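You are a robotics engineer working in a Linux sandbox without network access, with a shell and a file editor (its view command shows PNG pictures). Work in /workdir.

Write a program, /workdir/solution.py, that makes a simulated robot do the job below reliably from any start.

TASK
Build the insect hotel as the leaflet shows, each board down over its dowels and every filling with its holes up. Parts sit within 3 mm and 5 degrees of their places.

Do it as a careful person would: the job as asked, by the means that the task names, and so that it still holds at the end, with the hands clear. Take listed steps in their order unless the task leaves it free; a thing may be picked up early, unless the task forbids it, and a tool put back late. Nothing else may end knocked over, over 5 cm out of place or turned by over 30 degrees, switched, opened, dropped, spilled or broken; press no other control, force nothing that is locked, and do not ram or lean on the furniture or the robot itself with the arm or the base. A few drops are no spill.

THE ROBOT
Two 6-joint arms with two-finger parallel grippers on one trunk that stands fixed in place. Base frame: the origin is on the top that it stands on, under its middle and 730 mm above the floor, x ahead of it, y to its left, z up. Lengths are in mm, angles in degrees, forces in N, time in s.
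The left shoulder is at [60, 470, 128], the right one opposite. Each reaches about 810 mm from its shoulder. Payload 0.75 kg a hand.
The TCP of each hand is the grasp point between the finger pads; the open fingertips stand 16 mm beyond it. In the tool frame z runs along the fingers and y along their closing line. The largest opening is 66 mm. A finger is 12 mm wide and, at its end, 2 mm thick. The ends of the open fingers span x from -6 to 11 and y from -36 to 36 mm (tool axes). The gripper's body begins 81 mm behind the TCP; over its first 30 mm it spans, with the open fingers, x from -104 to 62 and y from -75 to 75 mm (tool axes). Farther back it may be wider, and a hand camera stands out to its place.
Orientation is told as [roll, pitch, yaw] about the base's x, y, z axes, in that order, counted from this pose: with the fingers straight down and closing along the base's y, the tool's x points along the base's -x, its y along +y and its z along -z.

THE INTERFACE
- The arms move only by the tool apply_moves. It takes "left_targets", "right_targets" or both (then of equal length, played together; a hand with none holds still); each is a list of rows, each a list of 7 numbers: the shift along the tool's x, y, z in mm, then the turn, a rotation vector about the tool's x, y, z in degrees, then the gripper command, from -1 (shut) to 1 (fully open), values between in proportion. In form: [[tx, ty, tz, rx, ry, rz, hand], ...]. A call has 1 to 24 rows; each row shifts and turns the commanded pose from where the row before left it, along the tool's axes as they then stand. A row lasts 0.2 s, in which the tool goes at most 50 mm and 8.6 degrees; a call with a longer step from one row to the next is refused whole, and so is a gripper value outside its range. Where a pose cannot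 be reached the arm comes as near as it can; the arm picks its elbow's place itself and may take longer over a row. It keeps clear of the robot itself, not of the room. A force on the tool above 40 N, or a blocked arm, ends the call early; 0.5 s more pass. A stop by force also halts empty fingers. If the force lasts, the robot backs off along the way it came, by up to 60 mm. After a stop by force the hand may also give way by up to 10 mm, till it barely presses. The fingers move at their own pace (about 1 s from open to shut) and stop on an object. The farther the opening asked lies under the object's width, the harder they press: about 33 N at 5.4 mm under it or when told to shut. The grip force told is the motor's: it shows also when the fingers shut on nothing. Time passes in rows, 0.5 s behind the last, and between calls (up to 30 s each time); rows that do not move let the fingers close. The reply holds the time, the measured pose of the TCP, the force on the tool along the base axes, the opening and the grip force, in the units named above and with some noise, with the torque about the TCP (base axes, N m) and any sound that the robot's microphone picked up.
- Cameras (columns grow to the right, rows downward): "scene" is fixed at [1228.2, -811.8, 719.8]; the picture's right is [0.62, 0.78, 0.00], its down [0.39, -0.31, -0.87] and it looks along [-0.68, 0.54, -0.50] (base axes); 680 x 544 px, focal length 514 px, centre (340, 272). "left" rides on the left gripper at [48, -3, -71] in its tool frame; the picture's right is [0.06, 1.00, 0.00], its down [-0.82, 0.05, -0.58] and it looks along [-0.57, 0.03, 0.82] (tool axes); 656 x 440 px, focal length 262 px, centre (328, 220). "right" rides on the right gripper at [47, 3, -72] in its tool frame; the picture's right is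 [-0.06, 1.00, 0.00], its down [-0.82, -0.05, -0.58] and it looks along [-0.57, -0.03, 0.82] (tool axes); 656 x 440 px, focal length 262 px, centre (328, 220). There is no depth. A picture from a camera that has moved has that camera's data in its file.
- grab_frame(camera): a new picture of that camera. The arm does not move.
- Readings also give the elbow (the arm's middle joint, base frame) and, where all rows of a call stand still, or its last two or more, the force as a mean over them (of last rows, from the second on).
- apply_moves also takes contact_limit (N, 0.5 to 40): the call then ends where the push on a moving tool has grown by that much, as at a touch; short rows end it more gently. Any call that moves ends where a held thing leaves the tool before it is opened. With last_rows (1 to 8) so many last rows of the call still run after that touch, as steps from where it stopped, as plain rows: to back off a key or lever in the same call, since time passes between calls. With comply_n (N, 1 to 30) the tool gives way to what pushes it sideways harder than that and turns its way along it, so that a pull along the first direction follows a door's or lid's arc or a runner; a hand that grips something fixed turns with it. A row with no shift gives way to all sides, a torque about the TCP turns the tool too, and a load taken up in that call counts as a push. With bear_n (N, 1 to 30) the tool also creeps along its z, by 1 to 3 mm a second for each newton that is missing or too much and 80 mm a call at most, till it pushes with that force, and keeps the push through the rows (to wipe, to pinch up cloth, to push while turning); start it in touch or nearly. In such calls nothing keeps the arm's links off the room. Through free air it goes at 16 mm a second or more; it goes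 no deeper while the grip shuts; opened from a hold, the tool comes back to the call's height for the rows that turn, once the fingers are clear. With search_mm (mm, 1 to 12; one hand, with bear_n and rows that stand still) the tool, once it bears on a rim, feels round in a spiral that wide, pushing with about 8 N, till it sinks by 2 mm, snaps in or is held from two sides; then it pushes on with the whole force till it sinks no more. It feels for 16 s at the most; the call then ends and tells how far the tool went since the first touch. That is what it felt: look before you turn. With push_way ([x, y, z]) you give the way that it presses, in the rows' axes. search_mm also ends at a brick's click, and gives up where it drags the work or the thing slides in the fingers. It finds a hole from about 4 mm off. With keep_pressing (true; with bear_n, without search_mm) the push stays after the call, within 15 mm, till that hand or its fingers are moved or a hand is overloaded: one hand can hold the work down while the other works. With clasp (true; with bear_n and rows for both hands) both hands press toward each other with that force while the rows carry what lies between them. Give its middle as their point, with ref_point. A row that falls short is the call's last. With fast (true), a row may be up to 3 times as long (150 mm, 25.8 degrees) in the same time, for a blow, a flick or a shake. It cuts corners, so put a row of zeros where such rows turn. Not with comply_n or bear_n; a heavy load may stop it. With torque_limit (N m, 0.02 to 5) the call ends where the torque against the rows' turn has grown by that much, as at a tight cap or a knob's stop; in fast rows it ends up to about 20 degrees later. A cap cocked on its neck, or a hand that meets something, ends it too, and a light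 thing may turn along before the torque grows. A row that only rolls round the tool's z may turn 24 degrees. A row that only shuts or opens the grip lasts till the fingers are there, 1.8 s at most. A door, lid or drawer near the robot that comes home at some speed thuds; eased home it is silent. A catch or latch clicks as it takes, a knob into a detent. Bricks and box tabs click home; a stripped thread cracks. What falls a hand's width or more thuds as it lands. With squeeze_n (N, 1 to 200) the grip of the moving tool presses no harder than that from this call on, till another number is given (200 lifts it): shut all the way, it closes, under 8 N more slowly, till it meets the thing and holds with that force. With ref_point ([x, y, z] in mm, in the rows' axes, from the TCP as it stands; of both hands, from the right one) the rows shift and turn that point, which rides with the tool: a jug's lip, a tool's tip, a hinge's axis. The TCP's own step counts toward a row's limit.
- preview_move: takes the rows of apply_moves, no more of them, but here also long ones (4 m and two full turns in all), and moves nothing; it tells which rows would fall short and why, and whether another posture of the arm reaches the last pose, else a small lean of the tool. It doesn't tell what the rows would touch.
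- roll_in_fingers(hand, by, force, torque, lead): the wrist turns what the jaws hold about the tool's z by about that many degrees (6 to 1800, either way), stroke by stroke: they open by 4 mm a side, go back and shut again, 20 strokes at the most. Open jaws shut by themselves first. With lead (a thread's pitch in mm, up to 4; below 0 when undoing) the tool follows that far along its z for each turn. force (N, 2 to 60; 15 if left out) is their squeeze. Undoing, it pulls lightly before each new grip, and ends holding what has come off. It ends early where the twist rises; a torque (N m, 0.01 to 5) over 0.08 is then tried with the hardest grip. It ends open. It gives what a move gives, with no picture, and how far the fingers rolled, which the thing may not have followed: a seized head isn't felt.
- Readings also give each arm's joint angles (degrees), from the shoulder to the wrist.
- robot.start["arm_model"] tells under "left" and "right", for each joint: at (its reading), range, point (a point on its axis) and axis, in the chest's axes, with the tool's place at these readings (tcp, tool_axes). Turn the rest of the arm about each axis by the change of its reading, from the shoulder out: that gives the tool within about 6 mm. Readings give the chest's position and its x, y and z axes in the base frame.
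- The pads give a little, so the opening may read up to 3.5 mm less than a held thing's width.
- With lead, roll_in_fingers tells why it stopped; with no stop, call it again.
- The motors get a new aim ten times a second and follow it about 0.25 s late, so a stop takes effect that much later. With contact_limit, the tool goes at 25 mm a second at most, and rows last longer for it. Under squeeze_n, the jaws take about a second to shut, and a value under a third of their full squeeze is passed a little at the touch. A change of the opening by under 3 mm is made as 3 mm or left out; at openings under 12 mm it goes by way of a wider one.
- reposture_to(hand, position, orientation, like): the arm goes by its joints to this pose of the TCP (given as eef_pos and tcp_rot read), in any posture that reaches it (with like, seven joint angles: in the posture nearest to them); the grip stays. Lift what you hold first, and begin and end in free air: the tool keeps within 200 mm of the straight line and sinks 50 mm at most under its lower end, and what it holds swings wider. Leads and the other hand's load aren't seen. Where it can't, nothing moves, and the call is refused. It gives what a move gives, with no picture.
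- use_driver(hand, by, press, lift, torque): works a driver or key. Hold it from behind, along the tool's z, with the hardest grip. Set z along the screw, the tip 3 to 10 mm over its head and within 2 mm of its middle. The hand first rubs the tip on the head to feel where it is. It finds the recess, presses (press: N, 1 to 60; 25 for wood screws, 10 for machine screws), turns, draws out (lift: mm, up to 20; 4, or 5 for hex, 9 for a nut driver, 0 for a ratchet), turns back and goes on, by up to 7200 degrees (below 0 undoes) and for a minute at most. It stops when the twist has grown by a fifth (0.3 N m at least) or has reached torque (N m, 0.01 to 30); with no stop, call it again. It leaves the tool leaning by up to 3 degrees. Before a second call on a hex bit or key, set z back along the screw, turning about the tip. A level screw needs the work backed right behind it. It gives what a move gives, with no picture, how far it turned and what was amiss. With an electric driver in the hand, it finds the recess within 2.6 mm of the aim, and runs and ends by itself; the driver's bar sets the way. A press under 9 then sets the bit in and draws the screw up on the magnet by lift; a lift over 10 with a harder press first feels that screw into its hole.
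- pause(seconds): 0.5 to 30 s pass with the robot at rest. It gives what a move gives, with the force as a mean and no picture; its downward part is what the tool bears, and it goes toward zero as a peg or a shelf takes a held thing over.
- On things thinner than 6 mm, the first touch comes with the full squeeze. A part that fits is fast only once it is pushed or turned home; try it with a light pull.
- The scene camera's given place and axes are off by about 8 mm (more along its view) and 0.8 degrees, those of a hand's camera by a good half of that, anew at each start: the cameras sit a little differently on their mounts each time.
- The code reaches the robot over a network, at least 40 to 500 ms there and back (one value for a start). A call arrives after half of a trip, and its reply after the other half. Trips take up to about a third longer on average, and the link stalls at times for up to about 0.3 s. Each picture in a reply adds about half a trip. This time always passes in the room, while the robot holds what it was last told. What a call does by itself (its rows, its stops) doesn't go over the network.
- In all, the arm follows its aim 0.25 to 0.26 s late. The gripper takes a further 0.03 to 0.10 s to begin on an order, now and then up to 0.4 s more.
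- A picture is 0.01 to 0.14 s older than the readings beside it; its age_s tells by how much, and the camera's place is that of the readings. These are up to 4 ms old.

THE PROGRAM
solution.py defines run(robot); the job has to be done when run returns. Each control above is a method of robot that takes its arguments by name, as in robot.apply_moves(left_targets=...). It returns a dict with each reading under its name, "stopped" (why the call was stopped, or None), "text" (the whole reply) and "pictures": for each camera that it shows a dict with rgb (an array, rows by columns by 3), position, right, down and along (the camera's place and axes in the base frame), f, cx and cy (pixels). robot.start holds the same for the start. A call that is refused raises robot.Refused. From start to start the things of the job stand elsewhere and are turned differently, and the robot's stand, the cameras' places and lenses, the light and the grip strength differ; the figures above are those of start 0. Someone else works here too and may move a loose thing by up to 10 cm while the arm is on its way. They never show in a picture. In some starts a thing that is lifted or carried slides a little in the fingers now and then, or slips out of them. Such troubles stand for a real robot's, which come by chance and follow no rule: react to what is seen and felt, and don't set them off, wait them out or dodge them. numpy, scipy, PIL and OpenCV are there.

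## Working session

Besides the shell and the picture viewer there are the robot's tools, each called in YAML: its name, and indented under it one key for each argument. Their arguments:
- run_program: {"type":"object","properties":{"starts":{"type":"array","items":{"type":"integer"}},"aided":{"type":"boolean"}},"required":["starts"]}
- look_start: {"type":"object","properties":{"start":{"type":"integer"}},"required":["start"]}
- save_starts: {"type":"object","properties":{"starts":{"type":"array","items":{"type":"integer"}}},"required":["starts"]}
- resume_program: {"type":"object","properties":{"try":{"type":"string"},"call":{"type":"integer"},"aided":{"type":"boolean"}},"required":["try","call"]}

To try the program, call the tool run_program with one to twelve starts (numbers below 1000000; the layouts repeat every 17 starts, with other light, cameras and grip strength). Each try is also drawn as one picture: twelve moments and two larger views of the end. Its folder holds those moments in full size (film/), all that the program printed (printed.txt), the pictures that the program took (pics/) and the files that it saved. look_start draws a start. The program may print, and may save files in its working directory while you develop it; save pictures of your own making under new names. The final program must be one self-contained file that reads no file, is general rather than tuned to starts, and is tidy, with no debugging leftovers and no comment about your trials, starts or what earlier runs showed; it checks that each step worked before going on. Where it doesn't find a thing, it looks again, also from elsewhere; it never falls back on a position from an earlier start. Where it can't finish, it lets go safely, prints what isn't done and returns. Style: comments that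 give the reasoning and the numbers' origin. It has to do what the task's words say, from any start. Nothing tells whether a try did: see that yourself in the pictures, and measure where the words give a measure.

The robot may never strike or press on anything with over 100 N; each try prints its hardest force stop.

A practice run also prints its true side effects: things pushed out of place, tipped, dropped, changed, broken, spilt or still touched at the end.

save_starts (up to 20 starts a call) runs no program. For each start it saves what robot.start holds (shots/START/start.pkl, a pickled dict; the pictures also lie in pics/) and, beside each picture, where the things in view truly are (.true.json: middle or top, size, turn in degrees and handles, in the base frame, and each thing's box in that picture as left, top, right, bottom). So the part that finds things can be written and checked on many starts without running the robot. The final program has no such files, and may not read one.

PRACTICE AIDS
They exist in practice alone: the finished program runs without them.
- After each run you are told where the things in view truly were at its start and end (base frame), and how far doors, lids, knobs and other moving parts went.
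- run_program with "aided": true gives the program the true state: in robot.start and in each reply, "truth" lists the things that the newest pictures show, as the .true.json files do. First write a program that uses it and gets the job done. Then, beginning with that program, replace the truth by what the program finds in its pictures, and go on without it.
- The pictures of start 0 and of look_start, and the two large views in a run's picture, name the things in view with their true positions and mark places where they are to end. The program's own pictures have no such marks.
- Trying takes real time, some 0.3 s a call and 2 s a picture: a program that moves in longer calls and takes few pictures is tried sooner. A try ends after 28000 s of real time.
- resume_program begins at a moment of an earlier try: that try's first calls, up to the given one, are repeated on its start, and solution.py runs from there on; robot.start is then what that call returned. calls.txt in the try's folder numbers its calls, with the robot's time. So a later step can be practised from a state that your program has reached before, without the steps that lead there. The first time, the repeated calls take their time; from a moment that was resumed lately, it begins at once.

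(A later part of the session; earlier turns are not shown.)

View /workdir/runs/050_start528/film.png

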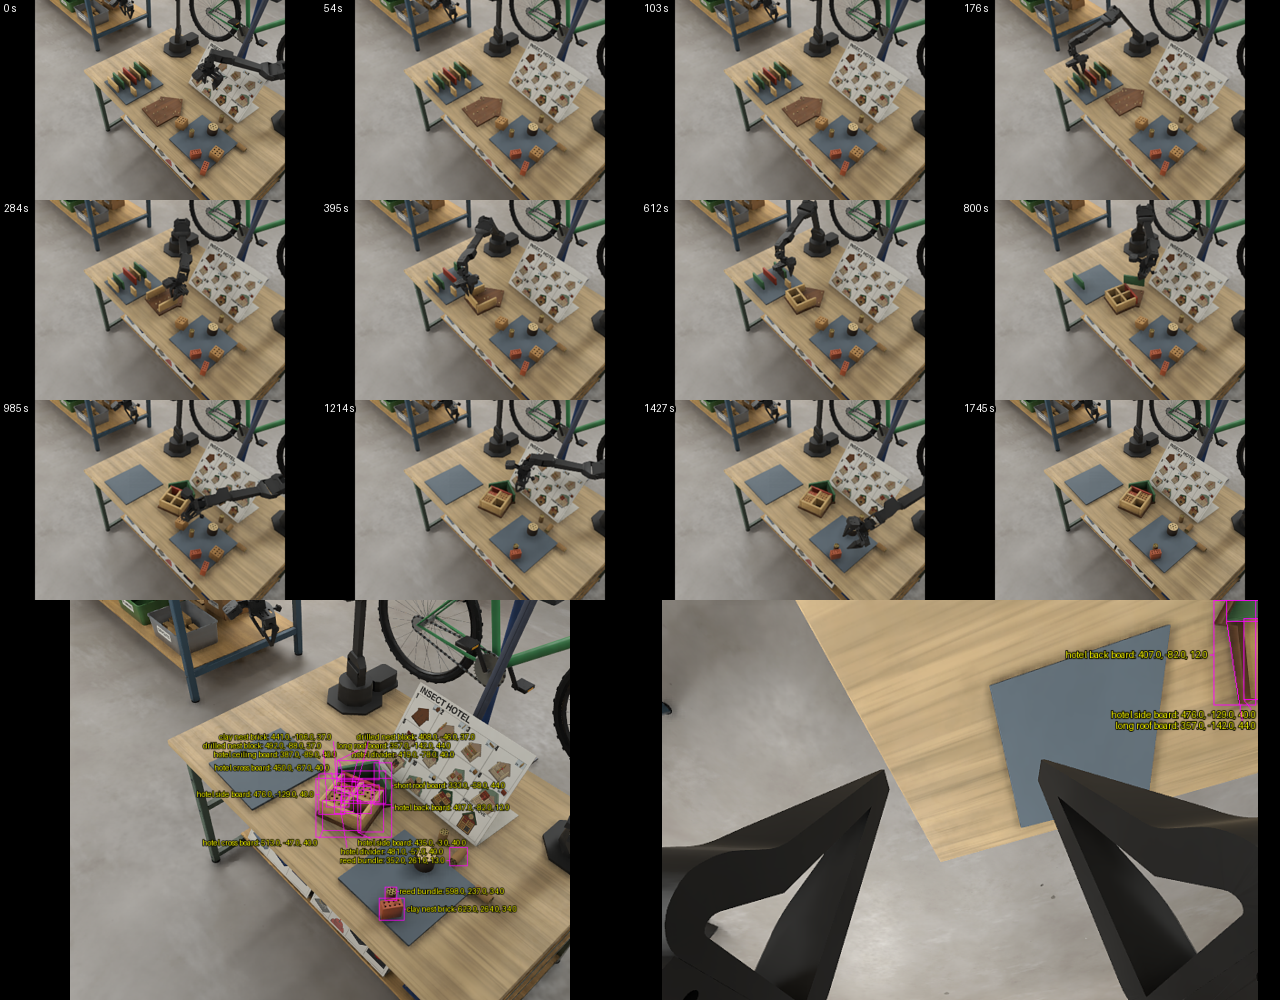

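```bash
cd /workdir; sed -n 1,320p src/60_job.py
```

```text
# ---------------------------------------------------------------------------------------------
# The job
# ---------------------------------------------------------------------------------------------

STUCK = 4000        # a cost beyond that of any drag: half of what a place costs where the work can't go on


class Job:
    def __init__(self, robot):
        self.robot = robot
        self.left, self.right = Arm(robot, 'left'), Arm(robot, 'right')
        self.arm = self.right       # the arm at work; the other one is parked
        self.hotel = self.leaflet = None
        self.mats, self.loose = [], []
        self.places = []            # of the two mats, and where the hotel stood at first
        self.bench = None           # the corners of what is known to be bench top
        self.built = []             # the parts that are in place, posed in the hotel's frame
        self.todo = list(range(len(GOALS)))
        self.lost = None            # where a part was last before it went missing
        self.leaflet_home = None    # set while the leaflet is pushed aside
        self.failures = 0           # of the step at hand
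        self.pecks = 0              # how often the part at hand has missed its place
        self.faults = []            # what could not be done

    def scene(self, *without):
        things = [self.hotel, self.leaflet, POST, *self.mats, *self.loose]
        return [thing for thing in things if thing and thing not in without]

    def middle(self):
        return place(self.hotel.T, MIDDLE)

    # --- Getting to know the bench ---

    def high(self, arm, heading, radius=400):
        """A pose above everything on the bench, with the upper arm upright."""
        return tool(SHOULDER[arm.side] * [1, 1, 0] + rot('Z', heading) @ (radius, 0, 315), heading, -4)

    def park(self, arm):
        T = self.high(arm, 15 if arm is self.left else -15, 330)
        if norm(arm.T[:3, 3] - T[:3, 3]) > 50:
            arm.travel(T, self.scene(), rest=0)

    def use(self, arm):
        self.park(self.left if arm is self.right else self.right)
        self.arm = arm

    def sight(self, arm, shot):
        """The hotel as one picture shows it, in the form that calibrate takes."""
        view = arm.view(*shot)
        fit = refit(self.hotel, [view], self.scene(), (8, 8, 8, 2, 2, 2)) if self.hotel else find_base(view, (450, 0))
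        if fit.share > 0.5 and fit.count > (100 if self.hotel else 300):
            return arm, shot[1], inv(view.T) @ fit.T, fit.info
        return None

    def prepare(self):
        """Finds the back board, learns from it how arms and cameras truly stand, and maps the bench."""
        arms, shots, sightings = [self.right, self.left], [], []
        self.hotel = self.leaflet = None
        for arm in arms:
            arm.offsets = np.zeros(6)
            arm.rise(max(1, 330 - arm.T[2, 3]))
            for aside in np.array((0, -14, 14, -28, 28)) + wrap(5 * self.failures, 14):
                arm.travel(self.high(arm, arm.heading((450, 0)) + aside, 400 + wrap(37 * self.failures, 100)), [POST])
                shots.append((arm, arm.snap()))
                arm.fingers = fit_fingers(shots[-1][1][0], MOUNT[arm.side], arm.opening)
                arm.mount = inv(arm.fingers.T)
                arm.balance = colour_cast([arm.view(*shots[-1][1])])
                sighting = self.sight(*shots[-1])
                if sighting:
                    sightings.append(sighting)
                    break
            else:
                raise Trouble('the back board is not to be seen')
            self.park(arm)
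        self.hotel = Thing(BARE, calibrate(arms, sightings, arm.pose_at(sighting[1]) @ arm.mount @ sighting[2]), 'hotel')
        picture = self.robot.grab_frame(camera='scene')['pictures']['scene']
        room = View(picture, camera_pose(picture), colour_cast([View(picture, camera_pose(picture))], self.hotel))
        views = [arm.view(*shot) for arm, shot in shots]
        T, score = find_leaflet(views + [room], pose(self.middle() - 170 * X), 300, 90)
        self.leaflet = Thing(LEAFLET, T, 'leaflet')
        for arm in arms[::-1]:
            # Views that differ in distance, direction and wrist angles tell the joints' offsets apart.
            for distance, swing, tilt, spin in ((330, 40, 10, 0), (200, 50, 25, 0), (170, 0, 35, 25), (200, -50, 25, 0),
                                                (330, -40, 10, 0), (300, 0, 40, -25)):
                T = arm.vantage(self.middle(), distance, self.scene() + self.clutter(), swing, tilt, spin)
                if T is not None:
                    arm.travel(T, self.scene() + self.clutter())
                    shots.append((arm, arm.snap()))
                    sightings += filter(None, [self.sight(*shots[-1])])
            # In the mean of the pictures the fingers stand out against an even ground.
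            pictures = [shot[0] for owner, shot in shots if owner is arm]
            mean = dict(pictures[0], rgb=np.mean([picture['rgb'] for picture in pictures], 0))
            arm.fingers = fit_fingers(mean, MOUNT[arm.side], arm.opening)
            self.hotel.T = calibrate(arms, sightings, self.hotel.T)
            arm.balance = colour_cast([arm.view(*shot) for owner, shot in shots if owner is arm], self.hotel)
            if sum(owner is arm for owner, *_ in sightings) < 4:
                raise Trouble(f'the {arm.side} camera sees the back board too seldom')
            if arm is self.left:
                self.park(arm)
        views = [arm.view(*shot) for arm, shot in shots]
        self.places = spot_mats(views + [room], self.middle())
        self.leaflet.T = find_leaflet(views, self.leaflet.T, *((60, 6) if score > 12 else (300, 90)))[0]
        return True

    def clutter(self):
        """Stands in for parts that have not been found yet: none is higher than this slab."""
        return [Thing(Shape([prism(rectangle(2000, 2000), 0, 70, 'bench', step=2000)]), flat(0, 0, 0))]

    def missing(self, kinds):
        counts = Counter(GOALS[n][0] for n in self.todo if GOALS[n][0] in kinds)
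        return counts - Counter(part.kind for part in self.loose)

    def search(self, centre, kinds, mat=None):
        """Looks over the bench round a place, from ever more sides, till no part of these kinds is missing."""
        arm, views = min(self.left, self.right, key=lambda arm: norm(centre - SHOULDER[arm.side])), []
        self.use(arm)
        looks = [(-60, 110, -15), (-60, -110, 15), (70, -100, -30), (70, 100, 30), (-130, 0, 0), (140, 0, 0),
                 (0, 190, 40), (0, -190, -40), (-20, 30, 70), (-20, -30, -70)]
        for count, (beyond, aside, swing) in enumerate(looks, 1):
            # After a failure, the looks are not the same ones again.
            shift = wrap(17 * self.failures, 40)
            target = centre * [1, 1, 0] + rot('Z', arm.heading(centre) + shift) @ (beyond, aside, 30)
            T = arm.vantage(target, 330 if count < 9 else 250, self.scene() + self.clutter(), swing + shift)
            if T is not None:
                arm.travel(T, self.scene() + self.clutter())
                views.append(arm.look())
            if count < 4 or count % 2 or not views:
                continue
            if mat is not None and (found := find_mat(views, centre, mat)):
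                self.mats.append(found)
                mat, centre = None, found.T[:3, 3]
            for thing in self.mats:
                # The mats lie loose and may have been pushed.
                fit = refit(thing, views, self.scene(), (6, 6, 0.1, 0.01, 0.01, 2))
                if fit.share > 0.4 and fit.count > 100:
                    thing.T = fit.T
            # More pictures may tell better, so all parts there are read anew.
            near = [part for part in self.loose if part.kind in kinds and norm(part.T[:3, 3] - centre) < 260]
            self.loose = [part for part in self.loose if part not in near]
            stances = [stance for stance in STANCES if stance.upright or stance.kind not in BOARDS or count > 6]
            for part in survey(views, self.missing(kinds), self.scene(), centre, 270, stances) + near:
                if self.missing(kinds)[part.kind] and all(overlap(part, other) < 4 for other in self.loose):
                    reading = Reading(part.kind, part.T, views, self.scene())
                    if reading.count < 25 or reading.share > 0.5:
                        self.loose.append(part)
            for kind in self.missing(kinds) if count > 4 and mat is None else ():
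                self.loose += filter(None, [rummage(views, kind, self.scene(), centre)])
            if not self.missing(kinds):
                break
        for part in self.loose:
            # Reeds look alike at both ends. A bundle that has toppled off the mat lies with its top outward.
            if part.kind == 'reeds' and part.T[2, 2] < 0.5 and part.T[:3, 2] @ (part.T[:3, 3] - self.places[1]) < 0:
                part.T = part.T @ flips('reeds')[0]

    def explore(self):
        """Finds the parts on their mats."""
        self.mats, self.places[2:] = [], [self.middle()]
        self.search(self.places[0], BOARDS, RACK)
        self.search(self.places[1], SIZES.keys() - BOARDS.keys(), TRAY)
        self.measure_bench()
        return True

    def measure_bench(self):
        """The two mats lie along the bench, which reaches at least as far as things and arms stand on it."""
        points = np.concatenate([place(thing.T, thing.shape.solids[0].points)[:, :2] for thing in self.scene()]
                                + [circle(100, 12, shoulder[:2]) for shoulder in SHOULDER.values()])
        axes = rot('Z', bearing(self.places[1] - self.places[0]))[:2, :2]
        self.bench = np.array(list(itertools.product(*np.sort(points @ axes, 0)[[0, -1]].T))) @ axes.T

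    def find(self, kind):
        """Searches for a missing part: where the parts stood, at the hotel, then all round."""
        ring = [centre + np.r_[way, 0] for centre in self.places[:2] for way in circle(220, 4)]
        mats = self.places[:2] if kind in BOARDS else self.places[1::-1]
        for centre in mats + [self.middle()] + ring:
            self.search(centre, SIZES)
            if any(part.kind == kind for part in self.loose):
                return
        raise Trouble(f'no {kind} is to be found')

    def locate(self, thing):
        """Finds the hotel or the leaflet anew."""
        centre = place(thing.T, thing.shape.solids[0].centre)
        for arm, distance, swing in itertools.product((self.arm, self.left, self.right), (300, 420), (0, 35, -35)):
            T = arm.vantage(centre, distance + 100 * (thing is self.leaflet), self.scene() + self.clutter(), swing)
            if T is None or self.arm.held:
                continue
            self.use(arm)
            arm.gap = WIDE
            arm.travel(T, self.scene() + self.clutter())
            if thing is self.leaflet:
                T, score = find_leaflet([arm.look()], thing.T, 130, 21)
                found = score > 12
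            else:
                fit = hunt(thing, arm.look(), self.scene())
                T, found = fit.T, fit.share > 0.5 and fit.count > 40
            if found:
                thing.T = T
                return
        raise Trouble(f'the {thing.kind} is not to be found')

    # --- Taking and putting down ---

    def confirm(self, arm, part):
        """Looks at a part from either side, where it shows better than from over it; tells whether it is there."""
        views = self.side_views(arm, place(part.T, part.shape.solids[0].centre), 210, self.scene(), 45)
        fit = refit(part, views, self.scene(), leeway(part.T, 5, 2.5, 8), 2, 0.4)
        if fit.share < 0.55 or fit.count < 25 or self.clashes(part, fit.T):
            return False
        part.T, part.faint = fit.T, True
        return True

    def forget(self, part):
        self.loose.remove(part)
        self.lost = part.T[:3, 3]

    def clashes(self, thing, T):
        return any(overlap(Thing(thing.shape, T), other) > 4.5 for other in self.loose if other is not thing)

    def review(self, arm, thing, neighbours):
        """Measures a thing, and if asked those next to it, from where the hand is now."""
        view = arm.look()
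        if thing is self.leaflet:
            thing.T = find_leaflet([view], thing.T, 100, 6)[0]
            return
        lean = 0.7 if thing.kind not in SIZES or thing.kind in BOARDS and thing.T[2, 2] > 0.995 else 2.5
        fit = refit(thing, [view], self.scene(), leeway(thing.T, 4, lean, 3), 2, 0.4 * (thing in self.loose))
        if fit.count < 20 or fit.share < 0.45 and thing.faint:
            return
        if fit.share < 0.45 or self.clashes(thing, fit.T):
            if thing in self.loose and (thing.faint or not self.confirm(arm, thing)):
                self.forget(thing)
            raise Trouble(f'the {thing.kind} does not show where it was')
        thing.T = fit.T
        if thing in self.loose:
            T = righted(Reading(thing.kind, fit.T, [view], self.scene(thing)), [view], self.scene(thing)).thing.T
            if T[:3, 2] @ fit.T[:3, 2] < 0.5:
                thing.T = T
                raise Trouble(f'the {thing.kind} has its holes elsewhere')
        for other in self.loose if neighbours else ():
            if other is not thing and norm(other.T[:3, 3] - thing.T[:3, 3]) < 110:
                fit = Fit(other, [view], self.scene(), leeway(other.T, 4, 1, 2))
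                if fit.share > 0.6 and fit.count > 30:
                    other.T = fit.T

    def seize(self, arm, thing, grip, width, skew=np.eye(4)):
        """Shuts the fingers on a thing, with the tool at this pose in the thing's frame."""
        self.use(arm)
        T, way = thing.T @ grip @ skew, way_out(thing.T @ grip)
        # Where there is room, the fingers open wider.
        wide = min(open_for(width) + 24, WIDE)
        roomy = thing in self.loose and arm.clearance(arm.joints_for(T), self.scene(thing), wide) > 8
        arm.gap = wide if roomy else open_for(width)
        top = max((place(thing.T, solid.points) @ way).max() for solid in thing.shape.solids)
        over = min(top - place(T, TIP) @ way, 35) + 8
        for far in (True, False):
            T = arm.above(T, over + 12 + 18 * far, way)
            # The camera looks ahead of the fingers, so for a wider view the hand draws back along them.
            options = [nudged(T, np.r_[-40 * Z, 0, 0, 0]), arm.above(T, 35)] * far + [T]
            arm.travel(next((T for T in options if arm.reaches(T, 4) and arm.clearance(arm.joints_for(T), self.scene()) > 10), T),
                       self.scene())
            self.review(arm, thing, far)
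            T = thing.T @ grip @ skew
            if not arm.reaches(T, 6) or arm.clearance(arm.joints_for(T), self.scene()) < -2.5:
                raise Trouble(f'the {thing.kind} needs another grip')
        arm.settle(arm.above(T, over, way), *((1.2, 3) if arm.gap > width + 5 else (0.4, 5)))
        arm.slide(T, 8, tie=0.5)
        if arm.T[2, 3] < T[2, 3] + 7:
            arm.settle(T, 1.5, 2)
        if arm.T[2, 3] > T[2, 3] + 5:
            raise Trouble(f'a finger came down on something at the {thing.kind}')
        # Reeds in a card sleeve are not to be crushed.
        arm.grip(0, squeeze_n=18 if thing.kind == 'reeds' else 200)
        if not max(width - 4.5, 1.5) < arm.opening < width + 3:
            if thing.faint:
                self.forget(thing)
            raise Trouble(f'the fingers missed the {thing.kind}')

    def take(self, arm, part, g, k):
        grips = GRIPS[part.kind]
        self.seize(arm, part, grips.T[g], grips.width[g], SKEWED[k])
        # The fingers centre and square the part; only the misses in their own plane remain.
        miss = offset(part.T @ grips.T[g] @ SKEWED[k], arm.T) * [1, 0, 1, 0, 1, 0]
        self.loose.remove(part)
        arm.held = Thing(IN_HAND[part.kind], inv(nudged(grips.T[g], miss)), part.kind)
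        arm.rise(90)

    def watch(self, arm, spread):
        """Measures how the held part lies in the fingers; gives the picture, the part as it shows, and how well."""
        view, held = arm.look(), arm.held
        # It can slide and swing between the pads, but hardly move across them.
        normal, fits = abs(held.T[1, :3]), []
        for swing in (0, 10, -10, 20, -20, 32, -32):
            part = Thing(held.shape, arm.T @ twisted(held.T, np.r_[0, 0, 0, swing * Y], TIP - 7 * Z), held.kind)
            fit = refit(part, [view], self.scene(), spread * np.r_[3 - 2 * normal, 1 + 3 * normal], 3 / spread, 0.4)
            fits.append((fit.worth - 4 * bool(swing), fit))
            if fits[0][1].share > (0.8 if spread == 1 else 0.6):
                break
        fit = max(fits, key=lambda f: f[0])[1]
        part.T, held.T = fit.T, inv(arm.T) @ fit.T
        return view, part, fit.share > 0.4 or fit.count < 25

    def let_go(self, arm):
        arm.relax()
        arm.grip(min(WIDE, arm.opening + 10))
        arm.held = None

    def rests(self, arm, part):
        """Poses in which a part can be put down, at some free and level places within easy reach."""
        floor = Floor(SHOULDER[arm.side], self.bench, [thing for thing in self.scene(part) if thing.kind != 'mat'], 5)
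        on_mat = np.zeros(floor.room.shape, np.uint8)
        for mat in self.mats:
            floor.paint(on_mat, place(mat.T, mat.shape.foot))
        room = np.minimum(floor.room - 22, np.maximum(floor.distance(on_mat), floor.distance(1 - on_mat)) - 10)
        points = np.dstack([floor.plan.xy, MAT * on_mat])
        # Pine shows better against a mat than against the bench.
        worth = np.minimum(floor.room, 120) + 2 * np.minimum(room - SIZES[part.kind].max() / 2, 0) + 50 * on_mat
        worth -= 0.2 * abs(norm(points - SHOULDER[arm.side] * [1, 1, 0], axis=2) - 450)
        worth -= 0.08 * norm(points - self.middle(), axis=2)
```

View /workdir/runs/050_start533/film.png

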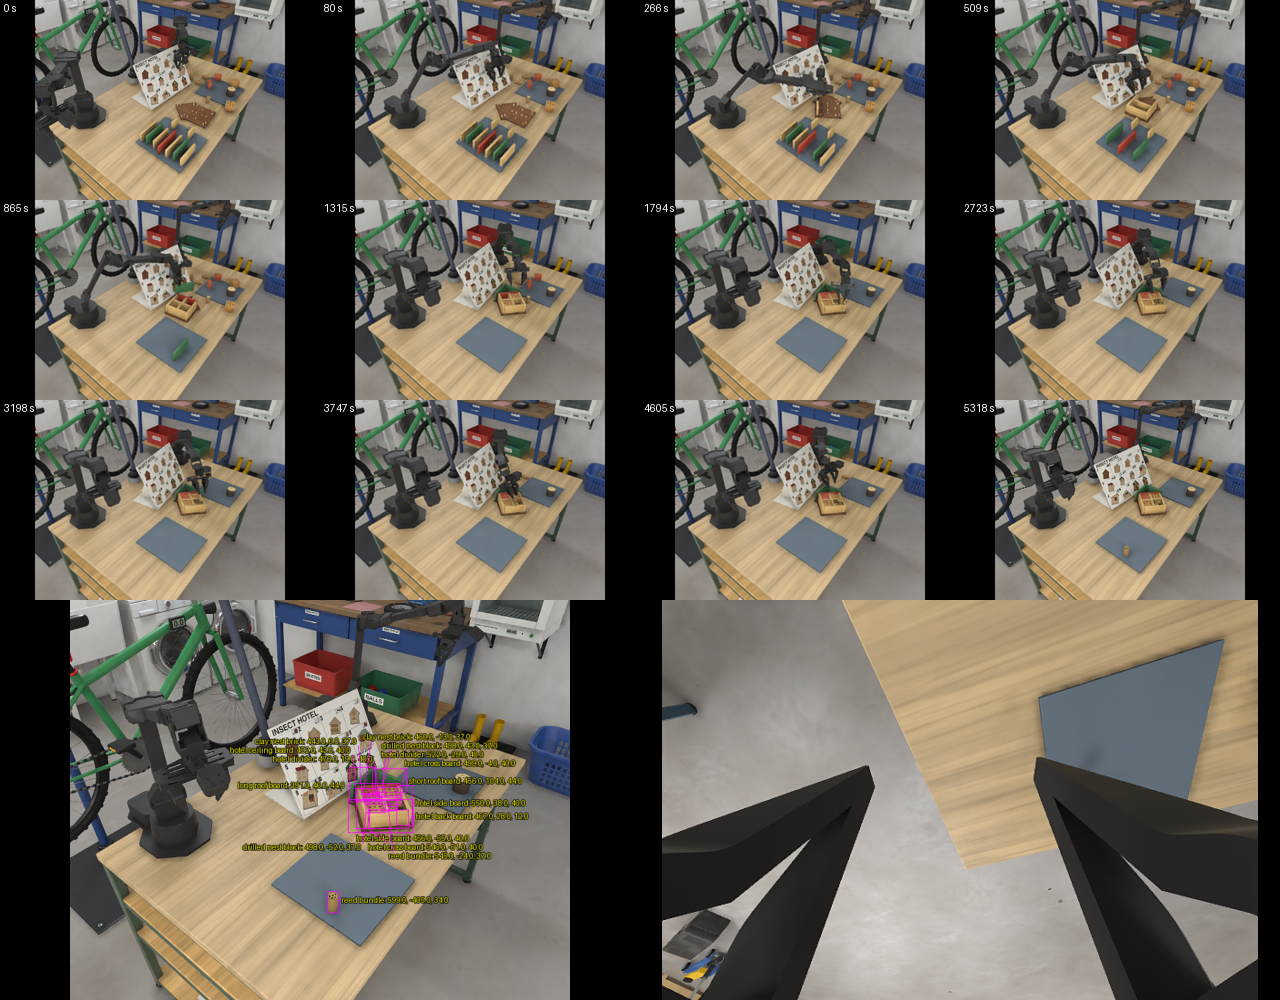

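```bash
cd /workdir; grep -n -i "stop\|force" runs/050_start533/calls.txt | head -12; awk '$2>1250 && $2<1900 && /grab/' runs/050_start533/calls.txt | awk '{printf "%s:%d ",$1,$2}'; echo; ls runs/050_start533/pics | grep png | sort -n | wc -l; grep -c grab runs/050_start533/calls.txt; cat > w/sheet2.py <<'EOF'
import sys,glob,cv2,numpy as np
d,t0,t1=sys.argv[1],float(sys.argv[2]),float(sys.argv[3]);step=int(sys.argv[4]) if len(sys.argv)>4 else 1
G=[l.split() for l in open(d+'/calls.txt') if 'grab' in l]
P=sorted(glob.glob(d+'/pics/*.png'),key=lambda f:int(f.split('/')[-1].split('_')[0]))[-len(G):]
ims=[]
for g,f in list(zip(G,P)):
    if t0<=float(g[1])<=t1:
        im=cv2.imread(f)[40:330,178:478].copy();cv2.putText(im,f'{g[0]} {g[1]} {f.split("/")[-1][:-9]}',(3,15),0,.5,(0,255,255),2);ims.append(im)
ims=ims[::step][:24];ims+=[ims[0]*0]*(-len(ims)%6)
cv2.imwrite('/workdir/w/t.png',np.vstack([np.hstack(ims[k:k+6]) for k in range(0,len(ims),6)]))
EOF
python3 w/sheet2.py runs/050_start533 1290 1480
```

```text
630:1263 632:1266 639:1281 642:1288 649:1305 655:1317 657:1322 660:1330 662:1333 669:1349 672:1353 677:1366 684:1379 686:1383 688:1388 690:1390 696:1403 699:1408 706:1422 713:1436 715:1441 717:1446 719:1448 725:1461 728:1466 733:1475 740:1487 742:1490 746:1506 748:1509 755:1528 758:1532 764:1544 771:1556 773:1560 775:1564 777:1568 780:1574 782:1581 784:1585 786:1590 788:1593 790:1597 792:1601 794:1604 796:1608 798:1613 800:1616 802:1634 804:1640 806:1662 808:1667 811:1698 813:1701 822:1722 834:1745 836:1747 844:1767 847:1772 854:1786 861:1800 863:1804 865:1808 867:1812 876:1830 878:1834 887:1852 889:1856 899:1876 901:1882 903:1886 905:1891 907:1895 909:1898 
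629
626
```

View /workdir/w/t.png

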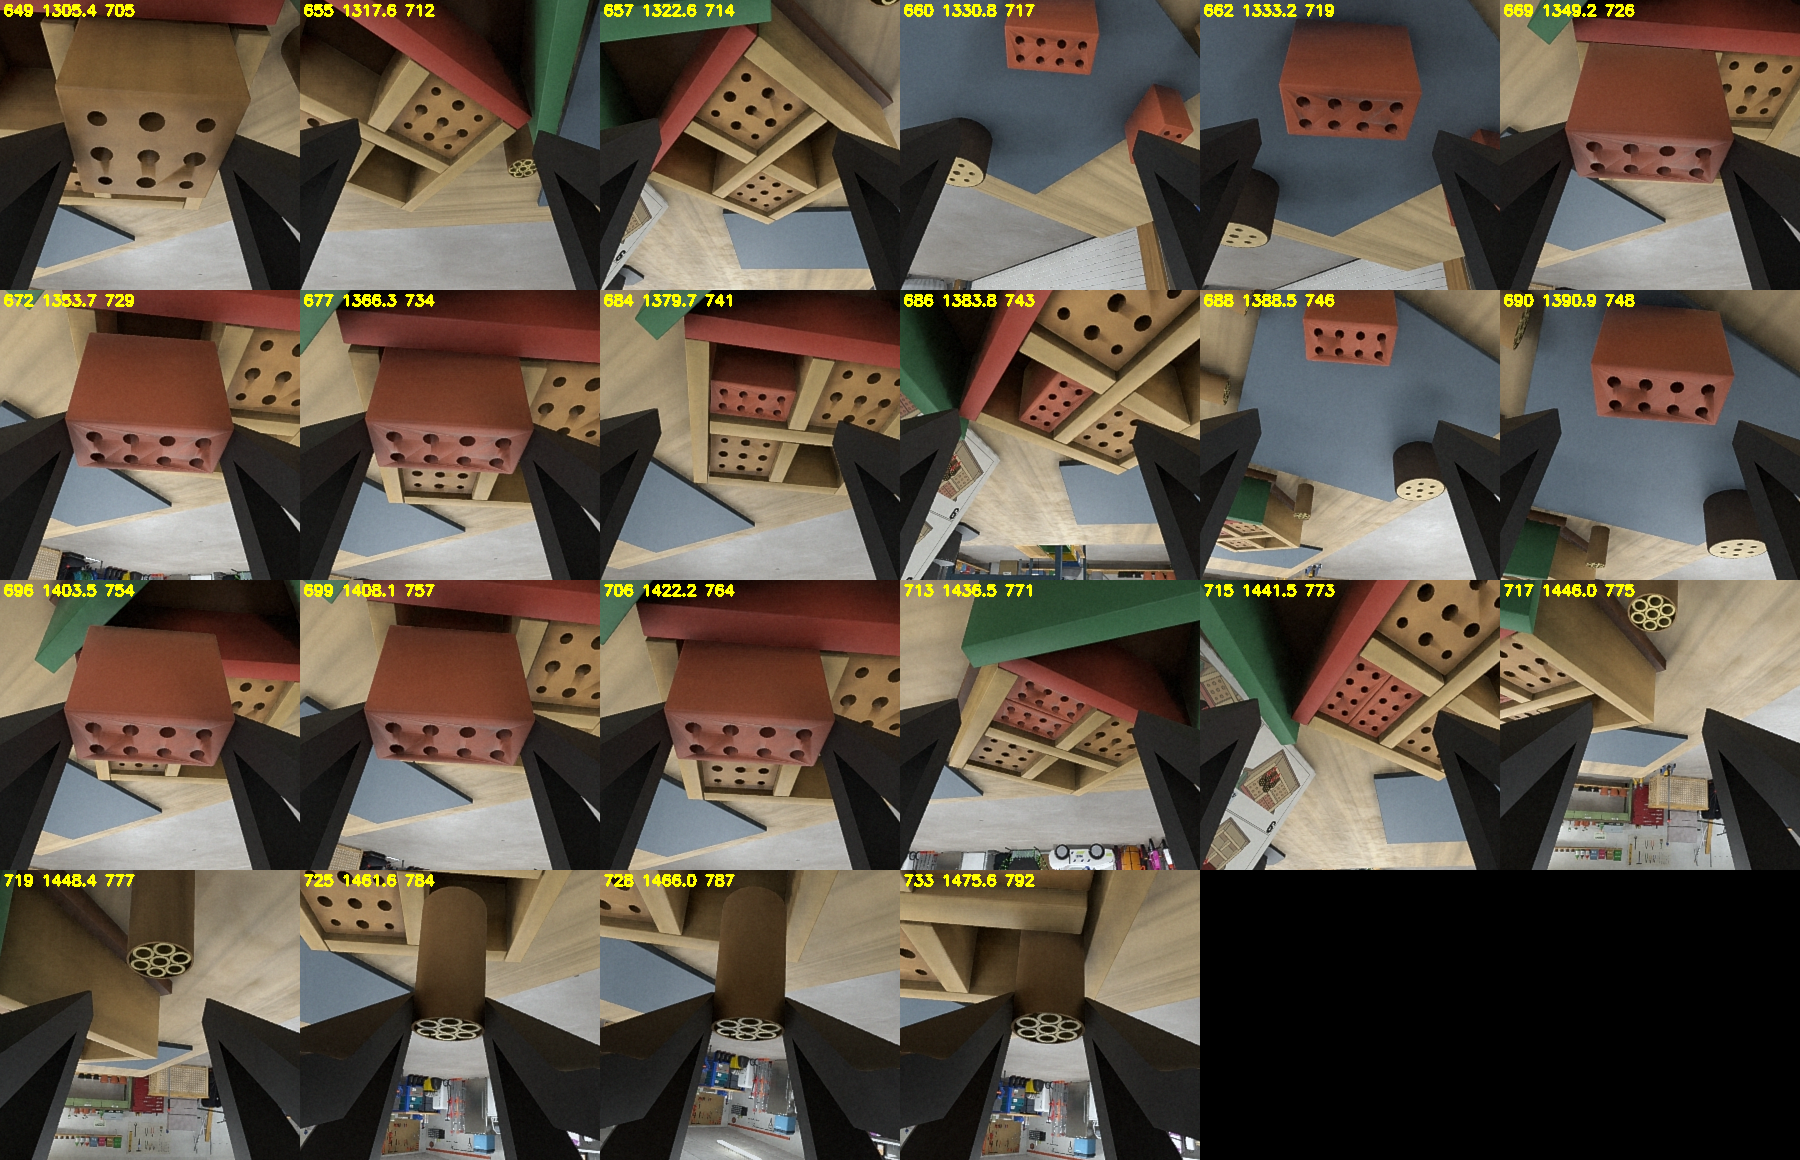

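```bash
cd /workdir; cat > w/sheet3.py <<'EOF'
import sys,glob,cv2,numpy as np
d=sys.argv[1];want=sys.argv[2:]
G=[l.split() for l in open(d+'/calls.txt') if 'grab' in l]
P=sorted(glob.glob(d+'/pics/*.png'),key=lambda f:int(f.split('/')[-1].split('_')[0]))[-len(G):]
ims=[]
for g,f in list(zip(G,P)):
    if g[0] in want:
        im=cv2.imread(f)[20:290,178:478].copy();cv2.putText(im,f'{g[0]} {g[1]} {f.split("/")[-1][:-9]}',(3,15),0,.5,(0,255,255),2);ims.append(im)
ims+=[ims[0]*0]*(-len(ims)%5)
cv2.imwrite('/workdir/w/t.png',np.vstack([np.hstack(ims[k:k+5]) for k in range(0,len(ims),5)]))
EOF
python3 w/sheet3.py runs/050_start533 740 742 748 755 758 764 771 773 775 777 844 847 854 861 863 865 867 887 889 899
```

```text
(no output)
```

View /workdir/w/t.png

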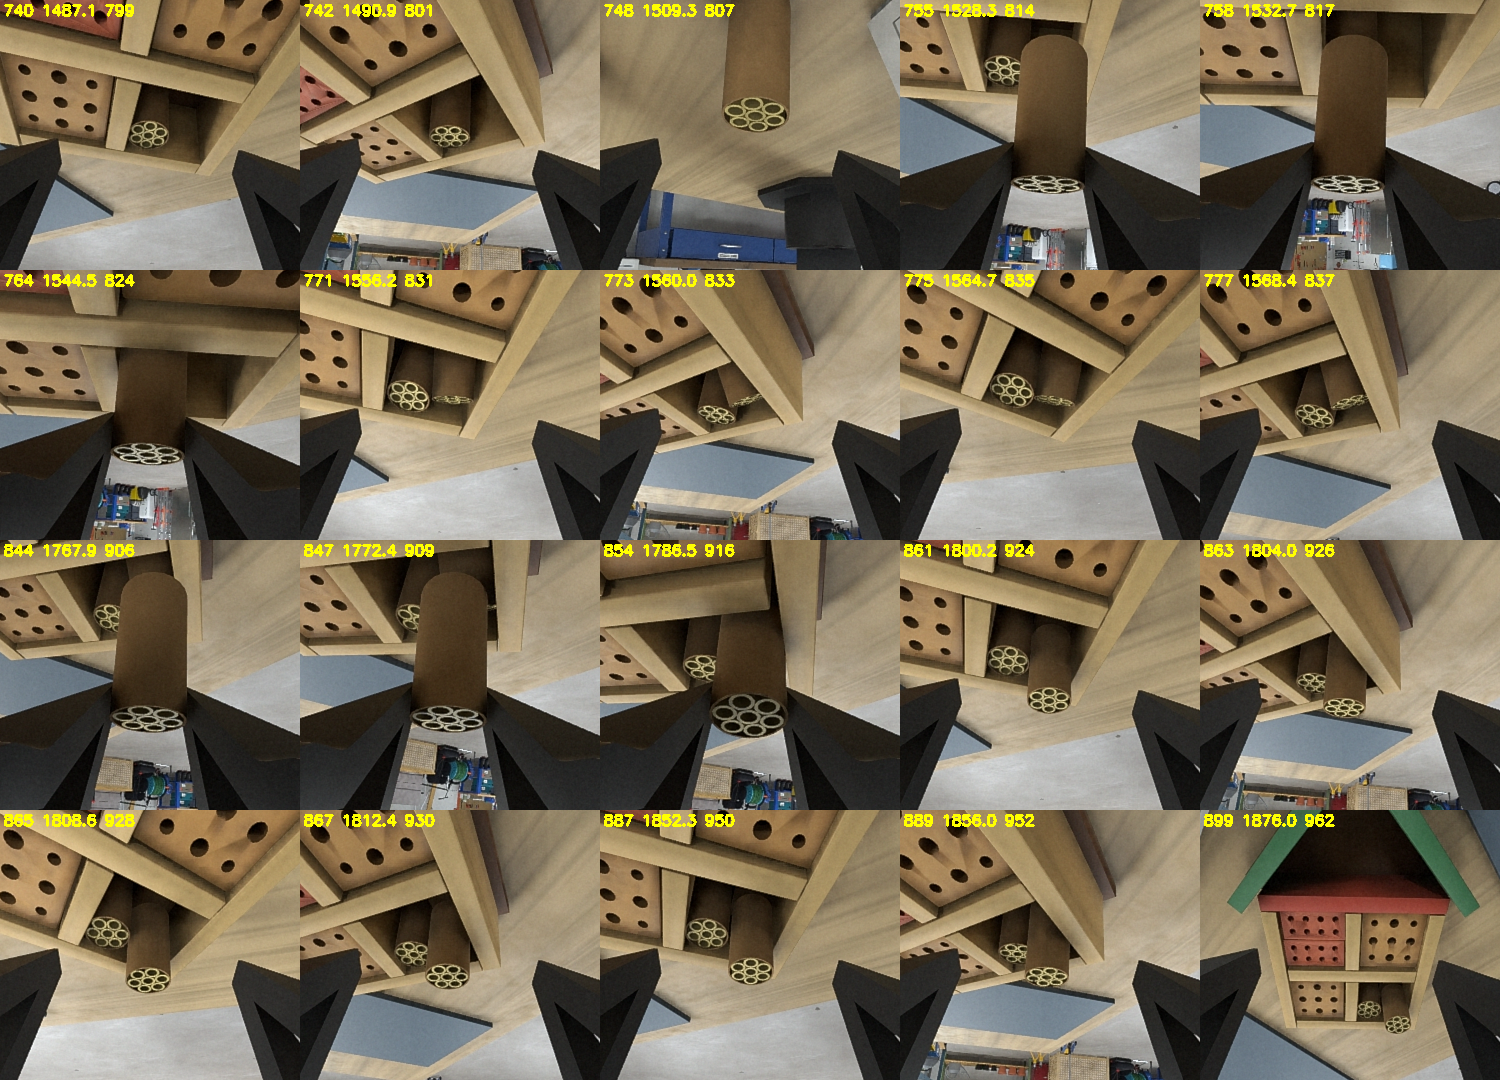

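```bash
cd /workdir; sed -n '/    def aim/,/    def start_in/p' src/60_job.py; grep -n "def let_go_height" -A8 src/55_plan.py; sed -n 758,772p runs/050_start533/calls.txt; python3 -c "
import cv2,numpy as np
d='runs/050_start533/pics/'
ims=[cv2.resize((255*(cv2.imread(d+f'{n}_left.png')[40:260,218:438]/255)**.65).astype('u1'),None,fx=2.2,fy=2.2,interpolation=cv2.INTER_CUBIC) for n in (792,817,824,799,831,837)]
cv2.imwrite('w/t.png',np.vstack([np.hstack(ims[:3]),np.hstack(ims[3:])]))"
```

```text
    def aim(self, arm, touched=False, anew=False):
        """Measures the held part and the hotel in one picture; gives the height of the part's foot over the floor."""
        view, part, seen = self.watch(arm, 1 if touched or anew else 0.2)
        if not seen:
            raise Trouble(f'the {part.kind} does not show in the fingers as it should')
        if anew:
            options = [np.eye(4), *flips(part.kind)]
            holes = np.array([hole_worth(Thing(SHAPES[part.kind], part.T @ flip), [view], []) for flip in options])
            if holes[0] <= 0 and holes.max() > holes[0] + 4:
                arm.held.T = arm.held.T @ options[holes.argmax()]
                raise Trouble(f'the {part.kind} has its holes elsewhere')
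        self.track(view, [part], anew)
        return place(inv(self.hotel.T) @ part.T, part.shape.foot)[:, 2].max() - THICK

    def holding(self, arm, T, shift=0):
        """The tool pose that brings the held part to this pose in the hotel's frame."""
        return self.hotel.T @ shifted(T, shift * np.ones(3)) @ inv(arm.held.T)

    def hover(self, arm, T, touched):
        """Takes the held part to a pose in the hotel's frame and measures anew; tells whether it got about there."""
        arm.slide(self.holding(arm, T))
        self.aim(arm, touched)
        foot = arm.held.shape.foot
        return norm(place(arm.T @ arm.held.T, foot) - place(self.hotel.T @ T, foot), axis=1).max() < 9

    def peck(self, arm, T, top, bottom):
        """Lowers the held part upright. The arm scatters by about as much as the fit allows, so it may take some tries."""
        for attempt in range(7):
            if not self.hover(arm, shifted(T, (top + 2) * Z), attempt > 0):
                break
            # A foot that is hidden may be measured 2 mm off, so further tries spread out like a sunflower's seeds.
            feel = rot('Z', 137.5 * self.pecks) @ X * 0.4 * math.sqrt(max(self.pecks % 28 - 2, 0))
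            arm.settle(self.holding(arm, T, top * Z + feel), 0.4, 4)
            if arm.sink(top - bottom, attempt) and self.aim(arm, touched=True) < bottom + 6:
                return True
            self.pecks += 1
        return False

    def guide(self, arm, goal):
        """The way to the walls that can guide the held part in, and its pose when it touches them.

        That works best towards the robot, so in a cell that place is kept free till the last.
        """
        kind, shoulder = arm.held.kind, place(inv(self.hotel.T), SHOULDER[arm.side]) * [1, 1, 0]
        if kind == 'log':
            return 1.4 * Y, shifted(goal, 2.5 * Y)
        if kind in BOARDS:
            way = goal[:3, 0] * np.sign(goal[:3, 0] @ shoulder)
            return way, shifted(goal, way)
        cell = 33 * np.sign(goal[:3, 3]) * [1, 1, 0]
        free = [GOALS[n][1][:3, 3] for n in self.todo if GOALS[n][0] == kind and norm(GOALS[n][1][:3, 3] - cell) < 27]
        spot = min(free, key=lambda spot: norm(spot - shoulder))
        way = np.sign(spot - cell + 0.001 * (shoulder - cell)) * [1, 1, 0]
        return way, shifted(goal, spot - goal[:3, 3] + 0.5 * way)

    def lean_in(self, arm, goal, rim):
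        """Starts the held part between walls of this height that leave it about a millimetre to spare.

        It dips in with one corner, is drawn against the walls there and rights itself as it goes down.
        """
        way, start = self.guide(arm, goal)
        foot = place(start, arm.held.shape.foot)
        corner, outward = foot[(foot @ way).argmax()], self.hotel.T[:3, :3] @ way

        def at(height, lean, twist):
            T = twisted(start, np.r_[(rim + height) * Z - 2.5 * way, lean * np.cross(Z, way)], corner)
            return twisted(T, np.r_[0, 0, 0, 0, 0, twist])

        # Leaning away from the robot takes more reach than there may be.
        lean = next((lean for lean in (3.5, 2) if arm.reaches(self.holding(arm, at(6, lean, 0)), 2)), 0.7)
        # A little wriggling of the wrist finds the right turn for what is square.
        square = arm.held.kind in ('block', 'brick')
        wriggles = 1.5 * square * np.outer((0, 0, 0, 0, 1, 1, -1, -1, 1, 1, -1, -1, 0), np.eye(6)[5])
        for attempt, twist in enumerate(square * np.array((0, 0, 0.8, -0.8))):
            if not self.hover(arm, at(6, lean, twist), attempt > 0):
                break
            arm.settle(self.holding(arm, at(2, lean, twist)), 0.8, 3)
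            arm.sink(max((arm.T - self.holding(arm, at(-3.5, lean, twist)))[2, 3], 1))
            path = np.array([arm.joints_for(self.holding(arm, at(-3 - 1.2 * k, lean * (1 - k / 11.7), twist)))
                             for k in (0, 0, *range(11))])
            # The hotel would slide at some 1.5 N.
            arm.follow(path - path[0] + arm.q + arm.veer(3.2 * outward) + wriggles, rest=2, tie=0, push=0.3 * outward)
            if self.aim(arm, touched=True) < rim - 8:
                return True
            arm.relax()
        return False

    def start_in(self, arm, goal):
8:def let_go_height(kind):
9-    """The fingers have no room in a cell, so a filling is let go when it is at least this far in."""
10-    return 0 if kind in BOARDS else 28 if kind == 'log' else 22
11-
12-
13-class Grips:
14-    """The ways to pinch a kind of part: tool poses T in its frame, with widths, depths and costs.
15-
16-    Those that can put it into the hotel have a family; within one they differ only by the part's symmetry.
758 1532.7 s grab_frame
759 1535.2 s apply_moves
760 1537.5 s apply_moves
761 1538.9 s apply_moves
762 1540.3 s apply_moves
763 1544.2 s apply_moves
764 1544.5 s grab_frame
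765 1547.5 s apply_moves
766 1549.4 s apply_moves
767 1550.4 s apply_moves
768 1551.6 s apply_moves
769 1553.7 s apply_moves
770 1555.9 s apply_moves
771 1556.2 s grab_frame
772 1559.7 s apply_moves
```

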